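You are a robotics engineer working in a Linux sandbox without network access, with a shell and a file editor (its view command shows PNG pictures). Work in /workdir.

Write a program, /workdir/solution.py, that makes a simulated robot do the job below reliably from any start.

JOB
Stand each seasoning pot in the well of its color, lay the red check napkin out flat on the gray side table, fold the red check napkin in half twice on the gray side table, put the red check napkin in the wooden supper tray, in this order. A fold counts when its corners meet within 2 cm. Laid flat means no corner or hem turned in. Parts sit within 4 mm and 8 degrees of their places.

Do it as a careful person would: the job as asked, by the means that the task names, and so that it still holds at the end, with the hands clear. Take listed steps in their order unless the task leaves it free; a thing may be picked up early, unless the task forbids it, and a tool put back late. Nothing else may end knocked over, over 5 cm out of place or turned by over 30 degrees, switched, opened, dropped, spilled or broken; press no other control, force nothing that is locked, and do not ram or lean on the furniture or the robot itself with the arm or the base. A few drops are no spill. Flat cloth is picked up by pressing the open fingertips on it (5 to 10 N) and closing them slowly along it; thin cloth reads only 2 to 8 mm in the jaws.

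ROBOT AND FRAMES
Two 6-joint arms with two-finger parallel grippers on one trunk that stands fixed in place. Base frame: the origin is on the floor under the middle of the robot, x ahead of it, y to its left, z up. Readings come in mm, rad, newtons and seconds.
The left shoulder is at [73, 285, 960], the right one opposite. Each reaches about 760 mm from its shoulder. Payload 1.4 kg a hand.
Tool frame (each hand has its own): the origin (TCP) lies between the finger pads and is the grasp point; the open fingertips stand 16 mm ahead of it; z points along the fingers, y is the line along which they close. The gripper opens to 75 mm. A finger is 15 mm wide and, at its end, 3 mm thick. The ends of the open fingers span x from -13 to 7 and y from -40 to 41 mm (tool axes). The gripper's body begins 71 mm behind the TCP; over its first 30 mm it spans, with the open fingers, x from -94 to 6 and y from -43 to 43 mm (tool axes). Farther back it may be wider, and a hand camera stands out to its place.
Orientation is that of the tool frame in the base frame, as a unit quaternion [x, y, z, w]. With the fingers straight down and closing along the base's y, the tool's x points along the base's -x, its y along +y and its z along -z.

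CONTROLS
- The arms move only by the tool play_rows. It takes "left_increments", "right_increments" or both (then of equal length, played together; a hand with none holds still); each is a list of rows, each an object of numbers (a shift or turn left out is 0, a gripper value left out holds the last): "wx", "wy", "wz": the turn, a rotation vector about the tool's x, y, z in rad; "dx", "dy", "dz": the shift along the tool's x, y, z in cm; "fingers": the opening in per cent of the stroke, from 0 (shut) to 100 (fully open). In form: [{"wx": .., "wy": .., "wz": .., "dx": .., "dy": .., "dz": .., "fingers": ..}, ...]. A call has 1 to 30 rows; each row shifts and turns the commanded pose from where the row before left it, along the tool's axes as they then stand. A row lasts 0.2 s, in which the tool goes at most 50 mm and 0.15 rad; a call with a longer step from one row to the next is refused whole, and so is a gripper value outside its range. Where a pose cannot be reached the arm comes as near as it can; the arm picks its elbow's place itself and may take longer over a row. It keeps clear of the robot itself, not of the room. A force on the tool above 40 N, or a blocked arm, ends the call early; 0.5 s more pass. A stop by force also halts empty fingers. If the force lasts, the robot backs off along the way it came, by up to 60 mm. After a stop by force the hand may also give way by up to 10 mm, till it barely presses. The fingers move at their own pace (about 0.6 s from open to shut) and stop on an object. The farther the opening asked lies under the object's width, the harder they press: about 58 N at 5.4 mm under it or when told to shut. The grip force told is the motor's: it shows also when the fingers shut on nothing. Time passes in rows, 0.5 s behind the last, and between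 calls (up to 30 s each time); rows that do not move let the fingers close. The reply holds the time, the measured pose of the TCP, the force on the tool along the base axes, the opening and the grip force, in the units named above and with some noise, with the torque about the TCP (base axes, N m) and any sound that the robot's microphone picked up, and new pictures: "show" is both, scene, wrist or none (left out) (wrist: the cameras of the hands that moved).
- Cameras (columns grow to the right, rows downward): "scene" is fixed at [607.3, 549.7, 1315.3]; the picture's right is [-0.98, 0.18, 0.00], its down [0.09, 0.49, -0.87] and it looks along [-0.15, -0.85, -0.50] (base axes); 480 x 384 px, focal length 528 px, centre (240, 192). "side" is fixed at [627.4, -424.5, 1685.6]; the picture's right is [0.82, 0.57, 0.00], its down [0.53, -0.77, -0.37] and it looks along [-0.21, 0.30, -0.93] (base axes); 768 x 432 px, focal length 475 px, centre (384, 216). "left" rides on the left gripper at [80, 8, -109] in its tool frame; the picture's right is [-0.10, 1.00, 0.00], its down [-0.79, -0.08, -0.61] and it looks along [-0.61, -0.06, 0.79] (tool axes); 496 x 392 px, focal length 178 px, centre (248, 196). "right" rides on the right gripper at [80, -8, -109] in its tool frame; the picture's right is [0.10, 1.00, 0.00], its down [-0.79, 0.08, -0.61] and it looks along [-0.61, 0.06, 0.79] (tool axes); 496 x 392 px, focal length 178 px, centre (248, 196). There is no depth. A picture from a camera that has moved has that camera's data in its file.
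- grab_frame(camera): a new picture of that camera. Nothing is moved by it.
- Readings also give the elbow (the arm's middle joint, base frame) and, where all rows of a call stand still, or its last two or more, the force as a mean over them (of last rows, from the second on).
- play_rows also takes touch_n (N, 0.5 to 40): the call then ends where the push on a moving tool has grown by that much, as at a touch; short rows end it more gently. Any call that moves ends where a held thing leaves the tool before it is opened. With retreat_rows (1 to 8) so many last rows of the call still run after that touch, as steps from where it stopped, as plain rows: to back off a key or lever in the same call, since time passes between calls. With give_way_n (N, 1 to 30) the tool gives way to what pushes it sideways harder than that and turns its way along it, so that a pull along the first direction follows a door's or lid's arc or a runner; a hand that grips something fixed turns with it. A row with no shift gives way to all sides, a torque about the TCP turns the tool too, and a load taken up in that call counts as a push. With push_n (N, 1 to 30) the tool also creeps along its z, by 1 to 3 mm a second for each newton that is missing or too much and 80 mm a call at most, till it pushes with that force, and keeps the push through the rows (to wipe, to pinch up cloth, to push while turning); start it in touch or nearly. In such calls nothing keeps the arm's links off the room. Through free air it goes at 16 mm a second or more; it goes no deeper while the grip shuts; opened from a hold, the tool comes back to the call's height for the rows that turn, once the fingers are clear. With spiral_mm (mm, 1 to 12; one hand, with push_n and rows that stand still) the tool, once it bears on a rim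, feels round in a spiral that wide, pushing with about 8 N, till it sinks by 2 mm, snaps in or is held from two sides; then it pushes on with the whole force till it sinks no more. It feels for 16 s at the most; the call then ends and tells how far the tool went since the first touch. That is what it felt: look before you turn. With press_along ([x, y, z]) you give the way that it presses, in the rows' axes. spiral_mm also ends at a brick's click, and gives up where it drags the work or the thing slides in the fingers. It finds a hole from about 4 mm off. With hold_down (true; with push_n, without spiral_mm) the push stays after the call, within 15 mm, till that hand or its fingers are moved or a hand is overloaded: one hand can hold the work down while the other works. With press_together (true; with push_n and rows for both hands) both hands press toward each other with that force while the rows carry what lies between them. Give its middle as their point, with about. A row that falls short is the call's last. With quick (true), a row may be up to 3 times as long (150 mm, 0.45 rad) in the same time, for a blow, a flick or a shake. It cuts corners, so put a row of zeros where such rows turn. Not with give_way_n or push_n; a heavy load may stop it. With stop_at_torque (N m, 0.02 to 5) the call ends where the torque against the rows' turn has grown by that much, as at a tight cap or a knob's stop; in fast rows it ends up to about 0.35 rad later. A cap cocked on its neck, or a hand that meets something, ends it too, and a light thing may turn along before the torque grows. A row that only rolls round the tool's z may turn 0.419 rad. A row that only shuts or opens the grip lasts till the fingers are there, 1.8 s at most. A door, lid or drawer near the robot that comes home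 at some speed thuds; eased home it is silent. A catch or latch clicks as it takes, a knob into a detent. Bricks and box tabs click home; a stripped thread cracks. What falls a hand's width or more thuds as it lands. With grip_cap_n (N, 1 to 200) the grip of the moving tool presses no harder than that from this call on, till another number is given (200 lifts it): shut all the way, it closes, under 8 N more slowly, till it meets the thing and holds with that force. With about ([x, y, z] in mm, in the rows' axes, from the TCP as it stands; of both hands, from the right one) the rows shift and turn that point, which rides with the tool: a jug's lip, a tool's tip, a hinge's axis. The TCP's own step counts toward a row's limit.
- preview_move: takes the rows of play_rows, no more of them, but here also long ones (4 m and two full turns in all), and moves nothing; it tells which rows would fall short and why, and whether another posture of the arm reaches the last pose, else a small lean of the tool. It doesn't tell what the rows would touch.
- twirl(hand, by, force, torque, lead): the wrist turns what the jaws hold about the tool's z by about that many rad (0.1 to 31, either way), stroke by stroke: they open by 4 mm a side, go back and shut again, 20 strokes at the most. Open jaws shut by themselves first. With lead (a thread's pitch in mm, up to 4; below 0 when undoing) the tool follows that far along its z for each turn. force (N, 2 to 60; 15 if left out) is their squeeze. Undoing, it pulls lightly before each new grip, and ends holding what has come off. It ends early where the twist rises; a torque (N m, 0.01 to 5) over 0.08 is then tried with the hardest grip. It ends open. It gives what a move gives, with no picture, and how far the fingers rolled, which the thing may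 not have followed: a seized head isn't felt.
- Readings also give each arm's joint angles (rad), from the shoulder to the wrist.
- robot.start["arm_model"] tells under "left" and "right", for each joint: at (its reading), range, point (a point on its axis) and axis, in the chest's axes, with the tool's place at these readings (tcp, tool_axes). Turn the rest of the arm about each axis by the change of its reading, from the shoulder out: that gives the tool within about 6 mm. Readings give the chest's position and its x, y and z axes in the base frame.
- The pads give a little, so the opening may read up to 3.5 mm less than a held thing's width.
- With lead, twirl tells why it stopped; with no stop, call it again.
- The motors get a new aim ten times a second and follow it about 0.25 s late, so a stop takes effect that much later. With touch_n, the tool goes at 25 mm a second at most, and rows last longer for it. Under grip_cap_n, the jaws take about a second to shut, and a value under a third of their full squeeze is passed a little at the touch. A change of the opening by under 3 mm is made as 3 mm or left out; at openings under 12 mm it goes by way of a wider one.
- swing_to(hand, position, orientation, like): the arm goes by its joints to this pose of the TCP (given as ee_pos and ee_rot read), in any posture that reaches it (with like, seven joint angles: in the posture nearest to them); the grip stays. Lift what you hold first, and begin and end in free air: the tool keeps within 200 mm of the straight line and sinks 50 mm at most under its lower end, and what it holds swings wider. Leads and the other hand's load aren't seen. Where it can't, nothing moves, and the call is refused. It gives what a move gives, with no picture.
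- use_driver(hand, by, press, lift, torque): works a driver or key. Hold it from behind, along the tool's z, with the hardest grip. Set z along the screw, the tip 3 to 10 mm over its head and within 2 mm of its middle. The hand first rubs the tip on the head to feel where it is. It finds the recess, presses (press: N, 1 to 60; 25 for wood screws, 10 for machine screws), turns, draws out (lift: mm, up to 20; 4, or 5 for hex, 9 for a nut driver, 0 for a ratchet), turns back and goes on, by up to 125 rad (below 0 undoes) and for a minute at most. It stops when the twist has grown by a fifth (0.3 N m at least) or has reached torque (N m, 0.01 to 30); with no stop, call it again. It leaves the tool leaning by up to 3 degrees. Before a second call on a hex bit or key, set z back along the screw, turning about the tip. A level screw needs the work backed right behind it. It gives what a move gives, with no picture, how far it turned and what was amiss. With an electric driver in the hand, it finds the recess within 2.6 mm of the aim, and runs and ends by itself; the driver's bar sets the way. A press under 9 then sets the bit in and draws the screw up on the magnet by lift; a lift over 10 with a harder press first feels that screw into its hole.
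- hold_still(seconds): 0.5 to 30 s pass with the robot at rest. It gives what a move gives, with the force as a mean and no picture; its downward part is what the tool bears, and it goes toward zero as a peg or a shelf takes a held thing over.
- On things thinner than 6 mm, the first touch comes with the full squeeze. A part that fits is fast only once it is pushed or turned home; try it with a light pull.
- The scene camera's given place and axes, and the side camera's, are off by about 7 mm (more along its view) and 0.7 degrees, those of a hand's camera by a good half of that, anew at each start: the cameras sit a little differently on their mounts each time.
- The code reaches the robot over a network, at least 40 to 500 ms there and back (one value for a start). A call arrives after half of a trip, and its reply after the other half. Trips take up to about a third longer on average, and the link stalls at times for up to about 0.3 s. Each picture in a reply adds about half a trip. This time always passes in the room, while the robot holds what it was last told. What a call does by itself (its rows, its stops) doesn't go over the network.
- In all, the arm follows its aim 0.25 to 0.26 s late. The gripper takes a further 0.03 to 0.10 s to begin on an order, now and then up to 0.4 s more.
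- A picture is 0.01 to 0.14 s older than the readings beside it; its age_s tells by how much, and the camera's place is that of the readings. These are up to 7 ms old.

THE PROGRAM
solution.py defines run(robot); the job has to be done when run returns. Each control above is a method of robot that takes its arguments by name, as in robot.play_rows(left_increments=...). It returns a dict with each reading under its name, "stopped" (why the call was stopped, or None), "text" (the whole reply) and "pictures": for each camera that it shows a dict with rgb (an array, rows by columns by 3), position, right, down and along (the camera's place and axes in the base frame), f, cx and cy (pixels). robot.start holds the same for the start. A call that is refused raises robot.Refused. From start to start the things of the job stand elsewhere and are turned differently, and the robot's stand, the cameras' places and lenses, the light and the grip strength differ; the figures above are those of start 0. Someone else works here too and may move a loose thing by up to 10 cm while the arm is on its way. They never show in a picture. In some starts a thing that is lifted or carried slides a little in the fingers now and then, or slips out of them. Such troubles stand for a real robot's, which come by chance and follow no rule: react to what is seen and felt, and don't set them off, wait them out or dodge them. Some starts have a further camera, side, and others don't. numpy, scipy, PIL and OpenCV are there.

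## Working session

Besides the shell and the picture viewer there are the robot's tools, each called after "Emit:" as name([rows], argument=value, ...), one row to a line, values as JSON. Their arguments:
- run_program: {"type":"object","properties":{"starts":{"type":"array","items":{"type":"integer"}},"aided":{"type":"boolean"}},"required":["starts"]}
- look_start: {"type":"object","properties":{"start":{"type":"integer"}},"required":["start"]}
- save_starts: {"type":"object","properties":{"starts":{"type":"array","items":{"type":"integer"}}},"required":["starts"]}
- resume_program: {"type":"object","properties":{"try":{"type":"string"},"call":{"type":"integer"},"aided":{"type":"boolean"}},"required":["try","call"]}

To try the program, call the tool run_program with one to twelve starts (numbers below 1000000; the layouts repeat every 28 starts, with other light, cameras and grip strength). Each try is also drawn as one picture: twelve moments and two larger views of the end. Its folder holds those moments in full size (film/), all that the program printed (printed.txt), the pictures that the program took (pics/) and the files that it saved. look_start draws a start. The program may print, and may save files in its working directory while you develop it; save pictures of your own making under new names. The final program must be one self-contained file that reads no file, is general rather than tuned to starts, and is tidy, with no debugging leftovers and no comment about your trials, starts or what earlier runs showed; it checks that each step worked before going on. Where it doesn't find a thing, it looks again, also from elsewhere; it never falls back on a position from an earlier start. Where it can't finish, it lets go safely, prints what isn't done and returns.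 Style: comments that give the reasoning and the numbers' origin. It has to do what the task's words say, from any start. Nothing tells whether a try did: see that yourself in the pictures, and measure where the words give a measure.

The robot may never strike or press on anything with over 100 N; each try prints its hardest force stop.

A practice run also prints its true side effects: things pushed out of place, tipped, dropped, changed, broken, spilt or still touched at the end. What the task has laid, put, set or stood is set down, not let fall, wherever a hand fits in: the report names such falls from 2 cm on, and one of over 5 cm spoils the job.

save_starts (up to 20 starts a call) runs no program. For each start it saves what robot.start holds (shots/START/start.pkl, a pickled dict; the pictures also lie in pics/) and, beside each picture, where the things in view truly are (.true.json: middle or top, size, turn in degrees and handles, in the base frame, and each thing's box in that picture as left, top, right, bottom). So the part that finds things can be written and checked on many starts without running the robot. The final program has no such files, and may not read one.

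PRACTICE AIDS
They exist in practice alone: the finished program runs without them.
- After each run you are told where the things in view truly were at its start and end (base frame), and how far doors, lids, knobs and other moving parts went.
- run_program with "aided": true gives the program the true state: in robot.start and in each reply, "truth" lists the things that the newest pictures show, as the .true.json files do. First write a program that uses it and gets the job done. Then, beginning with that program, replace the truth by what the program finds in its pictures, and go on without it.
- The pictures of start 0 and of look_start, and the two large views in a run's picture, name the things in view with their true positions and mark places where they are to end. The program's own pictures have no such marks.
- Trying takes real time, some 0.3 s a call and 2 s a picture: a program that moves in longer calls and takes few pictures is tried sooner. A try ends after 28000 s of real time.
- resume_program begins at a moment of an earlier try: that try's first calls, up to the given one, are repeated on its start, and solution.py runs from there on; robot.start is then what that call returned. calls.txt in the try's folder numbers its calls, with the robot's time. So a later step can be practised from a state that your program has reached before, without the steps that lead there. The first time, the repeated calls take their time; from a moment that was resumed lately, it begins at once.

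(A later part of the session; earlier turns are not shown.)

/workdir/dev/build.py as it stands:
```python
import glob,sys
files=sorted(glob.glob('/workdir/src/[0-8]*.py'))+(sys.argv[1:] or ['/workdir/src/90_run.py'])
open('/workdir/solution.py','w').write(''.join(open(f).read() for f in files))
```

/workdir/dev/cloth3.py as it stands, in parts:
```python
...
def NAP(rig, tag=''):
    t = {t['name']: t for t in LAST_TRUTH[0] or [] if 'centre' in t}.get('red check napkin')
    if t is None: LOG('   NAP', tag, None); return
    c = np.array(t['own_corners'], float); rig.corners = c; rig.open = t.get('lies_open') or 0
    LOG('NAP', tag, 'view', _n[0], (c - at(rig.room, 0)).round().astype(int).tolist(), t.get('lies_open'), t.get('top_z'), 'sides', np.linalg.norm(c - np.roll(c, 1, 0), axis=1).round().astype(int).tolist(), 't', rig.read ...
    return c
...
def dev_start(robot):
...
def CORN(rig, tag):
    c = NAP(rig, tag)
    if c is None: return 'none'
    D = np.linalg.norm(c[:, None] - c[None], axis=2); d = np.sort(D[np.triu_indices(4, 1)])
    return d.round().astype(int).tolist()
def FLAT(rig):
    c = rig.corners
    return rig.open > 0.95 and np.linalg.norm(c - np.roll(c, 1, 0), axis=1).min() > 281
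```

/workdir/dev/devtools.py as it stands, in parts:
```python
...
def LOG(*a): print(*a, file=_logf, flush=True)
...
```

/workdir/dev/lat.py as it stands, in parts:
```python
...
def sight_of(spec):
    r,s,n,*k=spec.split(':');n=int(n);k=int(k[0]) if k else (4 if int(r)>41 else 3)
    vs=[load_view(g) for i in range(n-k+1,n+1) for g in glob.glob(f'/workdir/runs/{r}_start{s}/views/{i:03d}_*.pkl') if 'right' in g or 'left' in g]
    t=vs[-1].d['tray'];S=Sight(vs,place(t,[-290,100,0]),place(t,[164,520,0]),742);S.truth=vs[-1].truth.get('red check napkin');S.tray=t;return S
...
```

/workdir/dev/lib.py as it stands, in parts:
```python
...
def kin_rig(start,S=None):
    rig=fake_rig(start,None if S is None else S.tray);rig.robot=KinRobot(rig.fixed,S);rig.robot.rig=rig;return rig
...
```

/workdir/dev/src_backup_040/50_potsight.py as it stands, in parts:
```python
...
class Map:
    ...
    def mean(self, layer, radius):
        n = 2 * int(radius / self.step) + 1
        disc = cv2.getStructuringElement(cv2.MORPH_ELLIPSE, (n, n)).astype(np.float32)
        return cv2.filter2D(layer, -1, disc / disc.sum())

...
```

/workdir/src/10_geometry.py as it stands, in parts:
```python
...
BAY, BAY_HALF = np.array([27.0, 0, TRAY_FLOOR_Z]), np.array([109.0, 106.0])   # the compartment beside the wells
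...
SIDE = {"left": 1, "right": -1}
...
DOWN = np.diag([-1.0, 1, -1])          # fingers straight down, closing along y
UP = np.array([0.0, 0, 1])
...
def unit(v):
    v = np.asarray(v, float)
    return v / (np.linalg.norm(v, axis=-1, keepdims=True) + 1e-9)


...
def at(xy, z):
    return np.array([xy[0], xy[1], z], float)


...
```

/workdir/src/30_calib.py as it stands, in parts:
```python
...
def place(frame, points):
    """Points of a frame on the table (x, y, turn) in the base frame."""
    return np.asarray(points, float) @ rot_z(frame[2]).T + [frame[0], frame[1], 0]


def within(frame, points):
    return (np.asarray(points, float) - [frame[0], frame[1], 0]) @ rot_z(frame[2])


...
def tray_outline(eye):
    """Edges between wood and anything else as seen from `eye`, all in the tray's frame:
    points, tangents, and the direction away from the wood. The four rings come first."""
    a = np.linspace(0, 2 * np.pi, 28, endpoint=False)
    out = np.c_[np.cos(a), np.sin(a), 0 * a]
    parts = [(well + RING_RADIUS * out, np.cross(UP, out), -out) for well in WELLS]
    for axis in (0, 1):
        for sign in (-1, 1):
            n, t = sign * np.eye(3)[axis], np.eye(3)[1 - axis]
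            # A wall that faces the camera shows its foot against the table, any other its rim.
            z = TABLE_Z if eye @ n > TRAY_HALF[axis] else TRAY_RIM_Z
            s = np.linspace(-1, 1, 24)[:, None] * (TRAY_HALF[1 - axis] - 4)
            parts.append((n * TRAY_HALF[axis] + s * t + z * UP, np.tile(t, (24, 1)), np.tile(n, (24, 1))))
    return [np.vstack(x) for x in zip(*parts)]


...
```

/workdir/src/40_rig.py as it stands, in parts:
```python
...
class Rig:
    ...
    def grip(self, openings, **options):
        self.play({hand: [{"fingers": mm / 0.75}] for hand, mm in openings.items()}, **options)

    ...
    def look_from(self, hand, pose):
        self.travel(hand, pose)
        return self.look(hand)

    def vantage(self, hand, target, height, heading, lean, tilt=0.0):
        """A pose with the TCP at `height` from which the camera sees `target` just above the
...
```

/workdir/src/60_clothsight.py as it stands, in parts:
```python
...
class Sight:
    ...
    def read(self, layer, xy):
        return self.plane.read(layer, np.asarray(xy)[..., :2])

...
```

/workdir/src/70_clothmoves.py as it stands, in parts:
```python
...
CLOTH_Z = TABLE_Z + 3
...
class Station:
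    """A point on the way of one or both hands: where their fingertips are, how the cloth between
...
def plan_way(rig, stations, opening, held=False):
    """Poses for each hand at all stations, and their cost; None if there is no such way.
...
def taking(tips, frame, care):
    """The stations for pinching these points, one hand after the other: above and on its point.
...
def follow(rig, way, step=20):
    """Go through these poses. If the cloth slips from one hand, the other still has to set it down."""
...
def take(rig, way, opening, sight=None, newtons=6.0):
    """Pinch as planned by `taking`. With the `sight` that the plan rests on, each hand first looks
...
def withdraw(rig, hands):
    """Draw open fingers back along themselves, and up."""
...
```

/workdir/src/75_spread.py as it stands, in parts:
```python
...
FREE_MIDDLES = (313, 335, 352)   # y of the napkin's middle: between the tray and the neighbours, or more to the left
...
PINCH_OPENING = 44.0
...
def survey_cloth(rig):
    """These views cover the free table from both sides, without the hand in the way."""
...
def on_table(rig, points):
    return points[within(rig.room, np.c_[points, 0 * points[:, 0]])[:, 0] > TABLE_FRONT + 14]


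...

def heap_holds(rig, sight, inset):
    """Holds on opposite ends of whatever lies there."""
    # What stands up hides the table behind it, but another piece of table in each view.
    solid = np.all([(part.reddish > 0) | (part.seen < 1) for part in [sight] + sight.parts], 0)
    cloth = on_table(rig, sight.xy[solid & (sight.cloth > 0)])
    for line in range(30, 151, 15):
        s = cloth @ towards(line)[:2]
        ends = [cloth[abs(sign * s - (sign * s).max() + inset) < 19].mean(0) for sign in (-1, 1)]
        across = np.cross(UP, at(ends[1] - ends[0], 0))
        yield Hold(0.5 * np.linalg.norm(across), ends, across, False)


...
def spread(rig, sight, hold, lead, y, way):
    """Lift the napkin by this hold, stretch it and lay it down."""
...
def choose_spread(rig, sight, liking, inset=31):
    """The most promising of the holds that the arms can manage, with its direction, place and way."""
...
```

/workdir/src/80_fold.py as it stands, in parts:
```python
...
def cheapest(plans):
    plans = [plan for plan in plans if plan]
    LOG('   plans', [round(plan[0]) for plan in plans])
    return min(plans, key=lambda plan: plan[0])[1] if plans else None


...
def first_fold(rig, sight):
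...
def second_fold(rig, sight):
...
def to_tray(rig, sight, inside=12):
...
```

View /workdir/v.png

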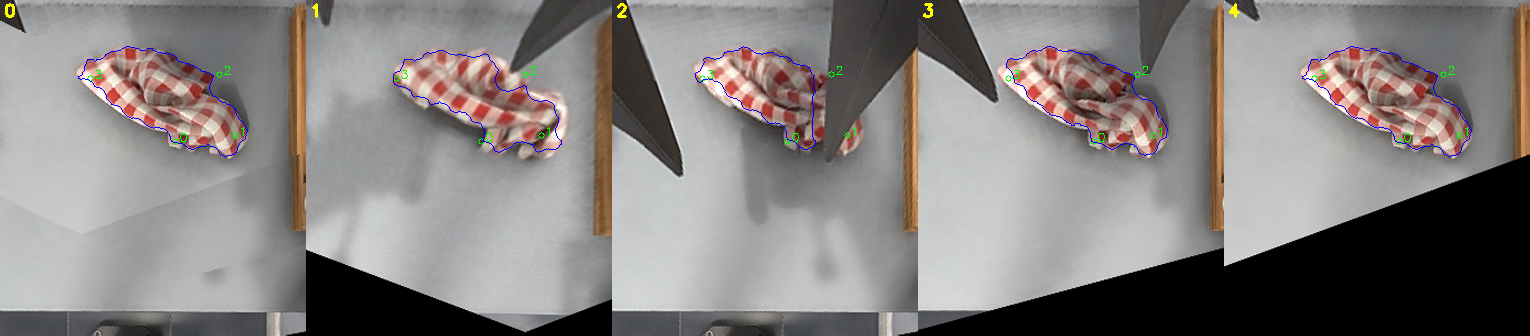

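```bash
cd /workdir; python3 - <<'E'
s=open('src/75_spread.py').read()
s=s.replace('''def heap_holds(rig, sight, inset):
    """Holds on opposite ends of whatever lies there."""
    # What stands up hides the table behind it, but another piece of table in each view.
    solid = np.all([(part.reddish > 0) | (part.seen < 1) for part in [sight] + sight.parts], 0)
    cloth = on_table(rig, sight.xy[solid & (sight.cloth > 0)])
''','''def footprint(rig, sight):
    """Points of the table that have cloth on them. What stands up also hides the table behind it,
    but another piece of table in each view."""
    solid = np.all([(part.reddish > 0) | (part.seen < 1) for part in [sight] + sight.parts], 0)
    return on_table(rig, sight.xy[solid & (sight.cloth > 0)])


def heap_holds(rig, sight, inset):
    """Holds on opposite ends of whatever lies there."""
    cloth = footprint(rig, sight)
''')
s+='''

def fetch(rig, sight):
    """Draw the napkin, by its leading part, to where both hands reach it."""
    cloth = footprint(rig, sight)
    shift = place(rig.room, [-110, FREE_MIDDLES[0], 0]) - at(cloth.mean(0), 0)
    point = at(cloth[cloth @ shift[:2] >= np.percentile(cloth @ shift[:2], 40)].mean(0), CLOTH_Z)
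    ends = [point + 60 * UP, point + shift + 60 * UP, point + shift + 25 * unit(shift) + 15 * UP]
    way = cheapest(plan_way(rig, taking({hand: point}, DOWN @ DOWN, 0.02) + [Station({hand: end}, DOWN @ DOWN, 0.02) for end in ends],
                            PINCH_OPENING) for hand in SIDE)
    way = way and take(rig, way, PINCH_OPENING)
    if not way:
        return False
    follow(rig, way)
    rig.grip({hand: 36 for hand in way[0]})
    withdraw(rig, way[0])
    return True
'''.replace('DOWN @ DOWN','np.eye(3)')
open('src/75_spread.py','w').write(s)
E
cat > dev/e22.py <<'E'
def run(robot):
    rig = dev_start(robot); hist = []; misses = 0
    try:
        for op in range(7):
            sight = survey_cloth(rig); found = sight.patches; NAP(rig, f'op{op}'); hist.append(rig.open)
            LOG('   patches', [len(p.nodes) for p in found], found and [len(h) for h in found[0].hems])
            if FLAT(rig) or op == 6: break
            choice = choose_spread(rig, sight, {1: 60, -1: -80}, 31 + 12 * misses)
            if not choice: hist.append('fetch'); fetch(rig, sight); continue
            hist.append(('hem' if choice[0].on_hem else 'heap') + '%+d' % choice[1])
            LOG('OP', hist[-1], choice[2], [within(rig.room, p)[:2].round().tolist() for p in choice[0].points])
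            if spread(rig, sight, *choice): misses = 0
            else: misses += 1; hist.append('miss')
        if rig.open > 0.92:
            hist.append(first_fold(rig, sight)); sight = survey_cloth(rig); hist.append(CORN(rig, 'fold1')[:2])
            hist.append(second_fold(rig, sight)); sight = survey_cloth(rig); hist.append(CORN(rig, 'fold2'))
            hist.append(to_tray(rig, sight))
            rig.look_from('right', rig.vantage('right', place(rig.room, BAY), 930, 0, 0)); hist.append(CORN(rig, 'tray'))
    except Trouble as e: LOG('TROUBLE', e); hist.append(str(e))
    print(*hist)
E
cd dev; cat > t32.py <<'E'
from lat import *
S=sight_of('042:26:'+__import__('re').findall(r'NAP op0 view (\d+)',open('../runs/042_start26/log.txt').read())[0]);rig=kin_rig(26,S);print(fetch(rig,S))
E
python3 t32.py; cd ..; python3 dev/build.py dev/devtools.py dev/cloth3.py dev/e22.py
```

```text
True
```

Emit:
run_program(starts=[25,26,6,24,14,22,1,8], aided=true)

```text
start 25: the program ran to its end; ended at 453 s after 285 calls; force stops 0; side effects: check napkin is still touched; picture: runs/043_start25/film.png
truly, at the start (base frame, mm): white seasoning pot middle [426.0, -249.0, 768.0], turned 69.0 degrees; black seasoning pot middle [496.0, -282.0, 768.0], turned 70.0 degrees; red seasoning pot middle [380.0, -528.0, 768.0], turned 55.0 degrees; green seasoning pot middle [381.0, -435.0, 768.0], turned 83.0 degrees; red check napkin middle [549.0, -175.0, 759.0], its own corners [[499.0, -199.0, 746.0], [566.0, -252.0, 741.0], [621.0, -195.0, 741.0], [548.0, -50.0, 741.0]], 23% lying open; gray side table top [535.0, -35.0, 740.0], turned -90.0 degrees; wooden supper tray top [607.0, -480.0, 745.0], turned -90.0 degrees; piston ring middle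 [470.0, 70.0, 744.0], turned -90.0 degrees; hand wheel middle [397.0, 185.0, 747.0], turned -90.0 degrees; piston middle [475.0, 155.0, 757.0], turned -90.0 degrees; roll of ground lamb middle [560.0, 67.0, 777.0], turned -90.0 degrees; small ceramic coaster middle [560.0, 67.0, 743.0], turned 0.0 degrees; stuffer barrel middle [560.0, 149.0, 782.0], turned -90.0 degrees; stuffing nozzle middle [400.0, 282.0, 750.0], turned 0.0 degrees; wooden supper tray middle [580.0, -480.0, 752.0], turned -90.0 degrees; stuffer base middle [523.0, 285.0, 820.0], turned -90.0 degrees
truly, at the end (base frame, mm): white seasoning pot middle [470.0, -399.0, 774.0], turned 114.0 degrees; black seasoning pot middle [470.0, -452.0, 774.0], turned 115.0 degrees; red seasoning pot middle [470.0, -508.0, 774.0], turned 55.0 degrees; green seasoning pot middle [470.0, -561.0, 774.0], turned 98.0 degrees; red check napkin middle [555.0, -132.0, 748.0], its own corners [[491.0, -54.0, 741.0], [570.0, -57.0, 740.0], [596.0, -220.0, 741.0], [373.0, -140.0, 745.0]], 54% lying open; gray side table top [535.0, -35.0, 740.0], turned -90.0 degrees; wooden supper tray top [607.0, -480.0, 745.0], turned -90.0 degrees; small ceramic coaster middle [560.0, 67.0, 743.0], turned 0.0 degrees; roll of ground lamb middle [560.0, 67.0, 777.0], turned -90.0 degrees; piston ring middle [470.0, 70.0, 744.0], turned -90.0 degrees; stuffer barrel middle [560.0, 149.0, 782.0], turned -90.0 degrees; wooden supper tray middle [580.0, -480.0, 752.0], turned -90.0 degrees; piston middle [475.0, 155.0, 757.0], turned -90.0 degrees; hand wheel middle [397.0, 185.0, 747.0], turned -90.0 degrees; leaflet middle [679.0, 285.0, 887.0], turned -90.0 degrees; stuffer base middle [523.0, 285.0, 820.0], turned -90.0 degrees
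0.23 heap-1 0.38 hem+1 0.95 hem+1 0.67 hem+1 the left hand has no way to [623. -25. 782.]

start 26: the program ran to its end; ended at 561 s after 364 calls; force stops 0; side effects: none; picture: runs/043_start26/film.png
truly, at the start (base frame, mm): white seasoning pot middle [411.0, -325.0, 768.0], turned -154.0 degrees; black seasoning pot middle [349.0, -401.0, 768.0], turned 99.0 degrees; red seasoning pot middle [347.0, -525.0, 768.0], turned -21.0 degrees; green seasoning pot middle [333.0, -311.0, 768.0], turned 12.0 degrees; red check napkin middle [545.0, -208.0, 762.0], its own corners [[503.0, -203.0, 741.0], [511.0, -285.0, 741.0], [595.0, -263.0, 742.0], [589.0, -87.0, 741.0]], 23% lying open; gray side table top [485.0, -35.0, 740.0], turned -90.0 degrees; wooden supper tray top [557.0, -480.0, 745.0], turned -90.0 degrees; piston ring middle [420.0, 70.0, 744.0], turned -90.0 degrees; roll of ground lamb middle [510.0, 67.0, 777.0], turned -90.0 degrees; hand wheel middle [347.0, 185.0, 747.0], turned -90.0 degrees; piston middle [425.0, 155.0, 757.0], turned -90.0 degrees; small ceramic coaster middle [510.0, 67.0, 743.0], turned 0.0 degrees; wooden supper tray middle [530.0, -480.0, 752.0], turned -90.0 degrees; stuffer barrel middle [510.0, 149.0, 782.0], turned -90.0 degrees; stuffing nozzle middle [350.0, 282.0, 750.0], turned 0.0 degrees; stuffer base middle [473.0, 285.0, 820.0], turned -90.0 degrees
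truly, at the end (base frame, mm): white seasoning pot middle [418.0, -398.0, 774.0], turned -154.0 degrees; black seasoning pot middle [419.0, -454.0, 774.0], turned 10.0 degrees; red seasoning pot middle [419.0, -506.0, 774.0], turned -21.0 degrees; green seasoning pot middle [419.0, -560.0, 774.0], turned 28.0 degrees; red check napkin middle [376.0, -166.0, 749.0], its own corners [[377.0, -342.0, 748.0], [417.0, -250.0, 741.0], [438.0, -68.0, 759.0], [453.0, -71.0, 741.0]], 34% lying open; gray side table top [485.0, -35.0, 740.0], turned -90.0 degrees; wooden supper tray top [557.0, -480.0, 745.0], turned -90.0 degrees; spindle middle [355.0, 390.0, 784.0], turned 0.0 degrees; stuffing nozzle middle [350.0, 282.0, 750.0], turned 0.0 degrees; spindle holder middle [355.0, 390.0, 755.0], turned -90.0 degrees; brass nut middle [333.0, 457.0, 747.0], turned 0.0 degrees; hand wheel middle [347.0, 185.0, 747.0], turned -90.0 degrees; post sleeve middle [390.0, 470.0, 752.0], turned -90.0 degrees; brass nut middle [333.0, 515.0, 747.0], turned 0.0 degrees; stuffer base middle [473.0, 285.0, 820.0], turned -90.0 degrees; post sleeve middle [390.0, 520.0, 752.0], turned -90.0 degrees
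0.23 fetch 0.23 heap-1 0.24 heap-1 0.27 heap-1 0.28 heap-1 0.29 heap-1 0.34

start 6: the program ran to its end; ended at 273 s after 189 calls; force stops 0; side effects: check napkin is still touched; picture: runs/043_start6/film.png
truly, at the start (base frame, mm): white seasoning pot middle [245.0, -316.0, 768.0], turned -4.0 degrees; black seasoning pot middle [294.0, -382.0, 768.0], turned 66.0 degrees; red seasoning pot middle [256.0, -237.0, 768.0], turned -7.0 degrees; green seasoning pot middle [297.0, -172.0, 768.0], turned -3.0 degrees; red check napkin middle [423.0, 13.0, 761.0], its own corners [[377.0, 27.0, 741.0], [411.0, -65.0, 741.0], [456.0, -42.0, 742.0], [459.0, 134.0, 741.0]], 21% lying open; gray side table top [435.0, 115.0, 740.0], turned -90.0 degrees; wooden supper tray top [507.0, -330.0, 745.0], turned -90.0 degrees; wooden supper tray middle [480.0, -330.0, 752.0], turned -90.0 degrees; piston ring middle [370.0, 220.0, 744.0], turned -90.0 degrees; roll of ground lamb middle [460.0, 217.0, 777.0], turned -90.0 degrees; small ceramic coaster middle [460.0, 217.0, 743.0], turned 0.0 degrees; piston middle [375.0, 305.0, 757.0], turned -90.0 degrees; stuffer barrel middle [460.0, 299.0, 782.0], turned -90.0 degrees; hand wheel middle [297.0, 335.0, 747.0], turned -90.0 degrees
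truly, at the end (base frame, mm): white seasoning pot middle [368.0, -248.0, 774.0], turned 116.0 degrees; black seasoning pot middle [368.0, -302.0, 774.0], turned 21.0 degrees; red seasoning pot middle [369.0, -358.0, 774.0], turned -141.0 degrees; green seasoning pot middle [368.0, -410.0, 774.0], turned -3.0 degrees; red check napkin middle [203.0, -25.0, 929.0], its own corners [[175.0, -129.0, 790.0], [231.0, -70.0, 1030.0], [251.0, 43.0, 1018.0], [225.0, 104.0, 800.0]], 15% lying open; gray side table top [435.0, 115.0, 740.0], turned -90.0 degrees; wooden supper tray top [507.0, -330.0, 745.0], turned -90.0 degrees; piston ring middle [370.0, 220.0, 744.0], turned -90.0 degrees; roll of ground lamb middle [460.0, 217.0, 777.0], turned -90.0 degrees; small ceramic coaster middle [460.0, 217.0, 743.0], turned 0.0 degrees; piston middle [375.0, 305.0, 757.0], turned -90.0 degrees; hand wheel middle [297.0, 335.0, 747.0], turned -90.0 degrees; stuffer barrel middle [460.0, 299.0, 782.0], turned -90.0 degrees
0.21 heap-1 0.29 hem+1 the right hand has no way to [265. -91. 897.]

start 24: the program ran to its end; ended at 735 s after 415 calls; force stops 0; side effects: none; picture: runs/043_start24/film.png
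truly, at the start (base frame, mm): white seasoning pot middle [388.0, -359.0, 768.0], turned -174.0 degrees; black seasoning pot middle [417.0, -159.0, 768.0], turned 23.0 degrees; red seasoning pot middle [397.0, -442.0, 768.0], turned -106.0 degrees; green seasoning pot middle [351.0, -240.0, 768.0], turned 18.0 degrees; red check napkin middle [528.0, 26.0, 759.0], its own corners [[471.0, 19.0, 745.0], [530.0, -49.0, 741.0], [580.0, -23.0, 745.0], [505.0, 168.0, 742.0]], 23% lying open; gray side table top [535.0, 115.0, 740.0], turned -90.0 degrees; wooden supper tray top [607.0, -330.0, 745.0], turned -90.0 degrees; piston ring middle [470.0, 220.0, 744.0], turned -90.0 degrees; wooden supper tray middle [580.0, -330.0, 752.0], turned -90.0 degrees; hand wheel middle [397.0, 335.0, 747.0], turned -90.0 degrees; roll of ground lamb middle [560.0, 217.0, 777.0], turned -90.0 degrees; piston middle [475.0, 305.0, 757.0], turned -90.0 degrees; small ceramic coaster middle [560.0, 217.0, 743.0], turned 0.0 degrees; stuffer barrel middle [560.0, 299.0, 782.0], turned -90.0 degrees
truly, at the end (base frame, mm): white seasoning pot middle [470.0, -249.0, 774.0], turned -128.0 degrees; black seasoning pot middle [470.0, -304.0, 774.0], turned 23.0 degrees; red seasoning pot middle [469.0, -358.0, 774.0], turned -32.0 degrees; green seasoning pot middle [470.0, -410.0, 774.0], turned 26.0 degrees; red check napkin middle [559.0, -43.0, 749.0], its own corners [[455.0, -122.0, 741.0], [637.0, -112.0, 742.0], [602.0, 115.0, 750.0], [394.0, -50.0, 741.0]], 51% lying open; gray side table top [535.0, 115.0, 740.0], turned -90.0 degrees; wooden supper tray top [607.0, -330.0, 745.0], turned -90.0 degrees; hand wheel middle [397.0, 335.0, 747.0], turned -90.0 degrees; stuffing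 nozzle middle [400.0, 432.0, 750.0], turned 0.0 degrees; piston middle [475.0, 305.0, 757.0], turned -90.0 degrees; spindle middle [405.0, 540.0, 784.0], turned 0.0 degrees; piston ring middle [470.0, 220.0, 744.0], turned -90.0 degrees; spindle holder middle [405.0, 540.0, 755.0], turned -90.0 degrees; stuffer barrel middle [560.0, 299.0, 782.0], turned -90.0 degrees; stuffer base middle [523.0, 435.0, 820.0], turned -90.0 degrees; brass nut middle [383.0, 607.0, 747.0], turned 0.0 degrees
0.23 heap-1 0.32 hem+1 0.45 hem-1 miss 0.48 hem-1 miss 0.5 hem-1 miss 0.52 hem+1 miss 0.51

start 14: the program ran to its end; ended at 173 s after 126 calls; force stops 0; side effects: none; picture: runs/043_start14/film.png
truly, at the start (base frame, mm): white seasoning pot middle [334.0, -475.0, 768.0], turned -69.0 degrees; black seasoning pot middle [338.0, -347.0, 768.0], turned -173.0 degrees; red seasoning pot middle [334.0, -549.0, 768.0], turned 158.0 degrees; green seasoning pot middle [379.0, -143.0, 768.0], turned 14.0 degrees; red check napkin middle [581.0, -80.0, 759.0], its own corners [[501.0, -68.0, 741.0], [528.0, -169.0, 741.0], [662.0, -115.0, 741.0], [571.0, 34.0, 765.0]], 28% lying open; gray side table top [485.0, 15.0, 740.0], turned -90.0 degrees; wooden supper tray top [557.0, -430.0, 745.0], turned -90.0 degrees; piston ring middle [420.0, 120.0, 744.0], turned -90.0 degrees; roll of ground lamb middle [510.0, 117.0, 777.0], turned -90.0 degrees; hand wheel middle [347.0, 235.0, 747.0], turned -90.0 degrees; piston middle [425.0, 205.0, 757.0], turned -90.0 degrees; wooden supper tray middle [530.0, -430.0, 752.0], turned -90.0 degrees; small ceramic coaster middle [510.0, 117.0, 743.0], turned 0.0 degrees; stuffer barrel middle [510.0, 199.0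, 782.0], turned -90.0 degrees; stuffing nozzle middle [350.0, 332.0, 750.0], turned 0.0 degrees; stuffer base middle [473.0, 335.0, 820.0], turned -90.0 degrees
truly, at the end (base frame, mm): white seasoning pot middle [418.0, -350.0, 774.0], turned -10.0 degrees; black seasoning pot middle [420.0, -403.0, 774.0], turned -172.0 degrees; red seasoning pot middle [418.0, -457.0, 774.0], turned -127.0 degrees; green seasoning pot middle [420.0, -511.0, 774.0], turned 12.0 degrees; red check napkin middle [581.0, -80.0, 759.0], its own corners [[501.0, -68.0, 741.0], [528.0, -169.0, 741.0], [662.0, -115.0, 741.0], [571.0, 34.0, 765.0]], 28% lying open; gray side table top [485.0, 15.0, 740.0], turned -90.0 degrees; wooden supper tray top [557.0, -430.0, 745.0], turned -90.0 degrees; stuffing nozzle middle [350.0, 332.0, 750.0], turned 0.0 degrees; spindle middle [355.0, 440.0, 784.0], turned 0.0 degrees; hand wheel middle [347.0, 235.0, 747.0], turned -90.0 degrees; spindle holder middle [355.0, 440.0, 755.0], turned -90.0 degrees; piston middle [425.0, 205.0, 757.0], turned -90.0 degrees; stuffer base middle [473.0, 335.0, 820.0], turned -90.0 degrees; piston ring middle [420.0, 120.0, 744.0], turned -90.0 degrees; stuffer barrel middle [510.0, 199.0, 782.0], turned -90.0 degrees; crossbar middle [443.0, 510.0, 746.0], turned -90.0 degrees
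0.28 heap-1 the left hand has no way to [627.  32. 843.]

start 22: the program ran to its end; ended at 389 s after 250 calls; force stops 0; side effects: check napkin is still touched; picture: runs/043_start22/film.png
truly, at the start (base frame, mm): white seasoning pot middle [310.0, -396.0, 768.0], turned -88.0 degrees; black seasoning pot middle [435.0, -218.0, 768.0], turned 5.0 degrees; red seasoning pot middle [319.0, -493.0, 768.0], turned -64.0 degrees; green seasoning pot middle [348.0, -304.0, 768.0], turned -79.0 degrees; red check napkin middle [509.0, -88.0, 759.0], its own corners [[459.0, -92.0, 741.0], [493.0, -165.0, 741.0], [566.0, -139.0, 741.0], [538.0, 53.0, 741.0]], 24% lying open; gray side table top [485.0, 65.0, 740.0], turned -90.0 degrees; wooden supper tray top [557.0, -380.0, 745.0], turned -90.0 degrees; wooden supper tray middle [530.0, -380.0, 752.0], turned -90.0 degrees; piston ring middle [420.0, 170.0, 744.0], turned -90.0 degrees; roll of ground lamb middle [510.0, 167.0, 777.0], turned -90.0 degrees; hand wheel middle [347.0, 285.0, 747.0], turned -90.0 degrees; piston middle [425.0, 255.0, 757.0], turned -90.0 degrees; small ceramic coaster middle [510.0, 167.0, 743.0], turned 0.0 degrees; stuffer barrel middle [510.0, 249.0, 782.0], turned -90.0 degrees; stuffing nozzle middle [350.0, 382.0, 750.0], turned 0.0 degrees
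truly, at the end (base frame, mm): white seasoning pot middle [420.0, -298.0, 774.0], turned -43.0 degrees; black seasoning pot middle [418.0, -352.0, 774.0], turned 5.0 degrees; red seasoning pot middle [419.0, -408.0, 774.0], turned -35.0 degrees; green seasoning pot middle [420.0, -461.0, 774.0], turned -69.0 degrees; red check napkin middle [478.0, -54.0, 747.0], its own corners [[439.0, -45.0, 741.0], [352.0, -158.0, 741.0], [569.0, -188.0, 752.0], [625.0, 16.0, 741.0]], 54% lying open; gray side table top [485.0, 65.0, 740.0], turned -90.0 degrees; wooden supper tray top [557.0, -380.0, 745.0], turned -90.0 degrees; wooden supper tray middle [530.0, -380.0, 752.0], turned -90.0 degrees; piston ring middle [420.0, 170.0, 744.0], turned -90.0 degrees; small ceramic coaster middle [510.0, 167.0, 743.0], turned 0.0 degrees; roll of ground lamb middle [510.0, 167.0, 777.0], turned -90.0 degrees; stuffer barrel middle [510.0, 249.0, 782.0], turned -90.0 degrees; piston middle [425.0, 255.0, 757.0], turned -90.0 degrees; hand wheel middle [347.0, 285.0, 747.0], turned -90.0 degrees
0.24 heap-1 0.35 hem+1 0.6 hem+1 the right hand has no way to [ 276. -169. 1030.]

start 1: the program ran to its end; ended at 493 s after 299 calls; force stops 0; side effects: check napkin is still touched; picture: runs/043_start1/film.png
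truly, at the start (base frame, mm): white seasoning pot middle [321.0, -299.0, 768.0], turned 87.0 degrees; black seasoning pot middle [359.0, -157.0, 768.0], turned 9.0 degrees; red seasoning pot middle [346.0, -380.0, 768.0], turned -90.0 degrees; green seasoning pot middle [331.0, -216.0, 768.0], turned -114.0 degrees; red check napkin middle [485.0, -67.0, 758.0], its own corners [[423.0, -73.0, 745.0], [472.0, -153.0, 741.0], [546.0, -97.0, 741.0], [483.0, 70.0, 741.0]], 24% lying open; gray side table top [485.0, 115.0, 740.0], turned -90.0 degrees; wooden supper tray top [557.0, -330.0, 745.0], turned -90.0 degrees; wooden supper tray middle [530.0, -330.0, 752.0], turned -90.0 degrees; piston ring middle [420.0, 220.0, 744.0], turned -90.0 degrees; roll of ground lamb middle [510.0, 217.0, 777.0], turned -90.0 degrees; small ceramic coaster middle [510.0, 217.0, 743.0], turned 0.0 degrees; piston middle [425.0, 305.0, 757.0], turned -90.0 degrees; hand wheel middle [347.0, 335.0, 747.0], turned -90.0 degrees; stuffer barrel middle [510.0, 299.0, 782.0], turned -90.0 degrees
truly, at the end (base frame, mm): white seasoning pot middle [420.0, -248.0, 774.0], turned 88.0 degrees; black seasoning pot middle [419.0, -302.0, 774.0], turned 99.0 degrees; red seasoning pot middle [420.0, -356.0, 774.0], turned -90.0 degrees; green seasoning pot middle [419.0, -412.0, 774.0], turned -77.0 degrees; red check napkin middle [276.0, -7.0, 932.0], its own corners [[345.0, 55.0, 1009.0], [312.0, 87.0, 821.0], [275.0, -120.0, 778.0], [301.0, -120.0, 1016.0]], 17% lying open; gray side table top [485.0, 115.0, 740.0], turned -90.0 degrees; wooden supper tray top [557.0, -330.0, 745.0], turned -90.0 degrees; piston ring middle [420.0, 220.0, 744.0], turned -90.0 degrees; roll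 of ground lamb middle [510.0, 217.0, 777.0], turned -90.0 degrees; small ceramic coaster middle [510.0, 217.0, 743.0], turned 0.0 degrees; piston middle [425.0, 305.0, 757.0], turned -90.0 degrees; stuffer barrel middle [510.0, 299.0, 782.0], turned -90.0 degrees; hand wheel middle [347.0, 335.0, 747.0], turned -90.0 degrees; wooden supper tray middle [530.0, -330.0, 752.0], turned -90.0 degrees
0.24 hem+1 0.45 hem+1 0.75 hem+1 0.84 hem+1 stopped in row 2 (left hand): the arm was blocked (arm near the other arm); the commanded pose is now the measured one

start 8: the program ran to its end; ended at 574 s after 373 calls; force stops 0; side effects: none; picture: runs/043_start8/film.png
truly, at the start (base frame, mm): white seasoning pot middle [368.0, -444.0, 768.0], turned 72.0 degrees; black seasoning pot middle [411.0, -136.0, 768.0], turned 63.0 degrees; red seasoning pot middle [388.0, -383.0, 768.0], turned -131.0 degrees; green seasoning pot middle [390.0, -257.0, 768.0], turned 27.0 degrees; red check napkin middle [611.0, -31.0, 765.0], its own corners [[561.0, -13.0, 741.0], [585.0, -108.0, 741.0], [646.0, -93.0, 741.0], [623.0, 86.0, 741.0]], 20% lying open; gray side table top [535.0, 65.0, 740.0], turned -90.0 degrees; wooden supper tray top [607.0, -380.0, 745.0], turned -90.0 degrees; piston ring middle [470.0, 170.0, 744.0], turned -90.0 degrees; wooden supper tray middle [580.0, -380.0, 752.0], turned -90.0 degrees; hand wheel middle [397.0, 285.0, 747.0], turned -90.0 degrees; roll of ground lamb middle [560.0, 167.0, 777.0], turned -90.0 degrees; piston middle [475.0, 255.0, 757.0], turned -90.0 degrees; small ceramic coaster middle [560.0, 167.0, 743.0], turned 0.0 degrees; stuffer barrel middle [560.0, 249.0, 782.0], turned -90.0 degrees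; stuffing nozzle middle [400.0, 382.0, 750.0], turned 0.0 degrees
truly, at the end (base frame, mm): white seasoning pot middle [469.0, -298.0, 774.0], turned 117.0 degrees; black seasoning pot middle [469.0, -352.0, 774.0], turned 63.0 degrees; red seasoning pot middle [468.0, -406.0, 774.0], turned -71.0 degrees; green seasoning pot middle [468.0, -460.0, 774.0], turned 27.0 degrees; red check napkin middle [498.0, -51.0, 744.0], its own corners [[588.0, 62.0, 741.0], [344.0, 21.0, 741.0], [363.0, -182.0, 747.0], [651.0, -168.0, 741.0]], 75% lying open; gray side table top [535.0, 65.0, 740.0], turned -90.0 degrees; wooden supper tray top [607.0, -380.0, 745.0], turned -90.0 degrees; hand wheel middle [397.0, 285.0, 747.0], turned -90.0 degrees; stuffing nozzle middle [400.0, 382.0, 750.0], turned 0.0 degrees; piston middle [475.0, 255.0, 757.0], turned -90.0 degrees; piston ring middle [470.0, 170.0, 744.0], turned -90.0 degrees; stuffer base middle [523.0, 385.0, 820.0], turned -90.0 degrees; stuffer barrel middle [560.0, 249.0, 782.0], turned -90.0 degrees; wooden supper tray middle [580.0, -380.0, 752.0], turned -90.0 degrees; roll of ground lamb middle [560.0, 167.0, 777.0], turned -90.0 degrees
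0.2 heap-1 0.29 hem+1 miss 0.29 hem+1 miss 0.32 hem+1 0.6 hem-1 0.8 hem+1 0.75
```

```bash
cd /workdir && ls && wc -l src/*.py dev/*.py | tail -80 && ls runs | tail -20
```

```text
cache
dev
m_scene0.png
m_scene1.png
m_side0.png
m_side1.png
pics
runs
shots
solution.py
src
start0
summ.py
summ2.py
v.png
v1.png
v2.png
v3.png
   193 src/70_clothmoves.py
   191 src/75_spread.py
    88 src/80_fold.py
    52 dev/base0.py
     3 dev/build.py
    61 dev/calfit.py
    43 dev/calmodel.py
    23 dev/caps.py
    65 dev/cloth0.py
   199 dev/cloth1.py
    76 dev/cloth2.py
    30 dev/cloth3.py
    52 dev/devtools.py
    14 dev/e1.py
    14 dev/e10.py
    15 dev/e11.py
    13 dev/e12.py
    22 dev/e13.py
    15 dev/e14.py
    12 dev/e15.py
    14 dev/e16.py
    18 dev/e17.py
     6 dev/e18.py
    10 dev/e19.py
    15 dev/e2.py
    16 dev/e20.py
     7 dev/e21.py
    20 dev/e22.py
    15 dev/e3.py
    18 dev/e4.py
     8 dev/e5.py
     6 dev/e6.py
    13 dev/e7.py
    17 dev/e8.py
    20 dev/e9.py
    16 dev/hang.py
    23 dev/heaps.py
    31 dev/kin.py
    20 dev/kin0.py
    27 dev/lat.py
    77 dev/lib.py
    15 dev/mont.py
    27 dev/ov.py
    61 dev/pots0.py
    23 dev/pv.py
    29 dev/states.py
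     6 dev/t.py
     5 dev/t10.py
    23 dev/t11.py
     5 dev/t12.py
    14 dev/t13.py
    14 dev/t14.py
    21 dev/t15.py
    19 dev/t16.py
    14 dev/t17.py
    14 dev/t18.py
    22 dev/t19.py
    28 dev/t2.py
    21 dev/t20.py
    19 dev/t21.py
    27 dev/t22.py
    28 dev/t23.py
    11 dev/t24.py
    18 dev/t25.py
    13 dev/t26.py
    14 dev/t27.py
    24 dev/t28.py
     7 dev/t29.py
    34 dev/t3.py
    17 dev/t30.py
    12 dev/t31.py
     2 dev/t32.py
    28 dev/t4.py
    28 dev/t5.py
    19 dev/t6.py
    13 dev/t7.py
     4 dev/t8.py
    22 dev/t9.py
    49 dev/vis0.py
  3572 total
041_start26
041_start6
041_start7
041_start8
042_start1
042_start12
042_start14
042_start22
042_start24
042_start25
042_start26
042_start6
043_start1
043_start14
043_start22
043_start24
043_start25
043_start26
043_start6
043_start8
```

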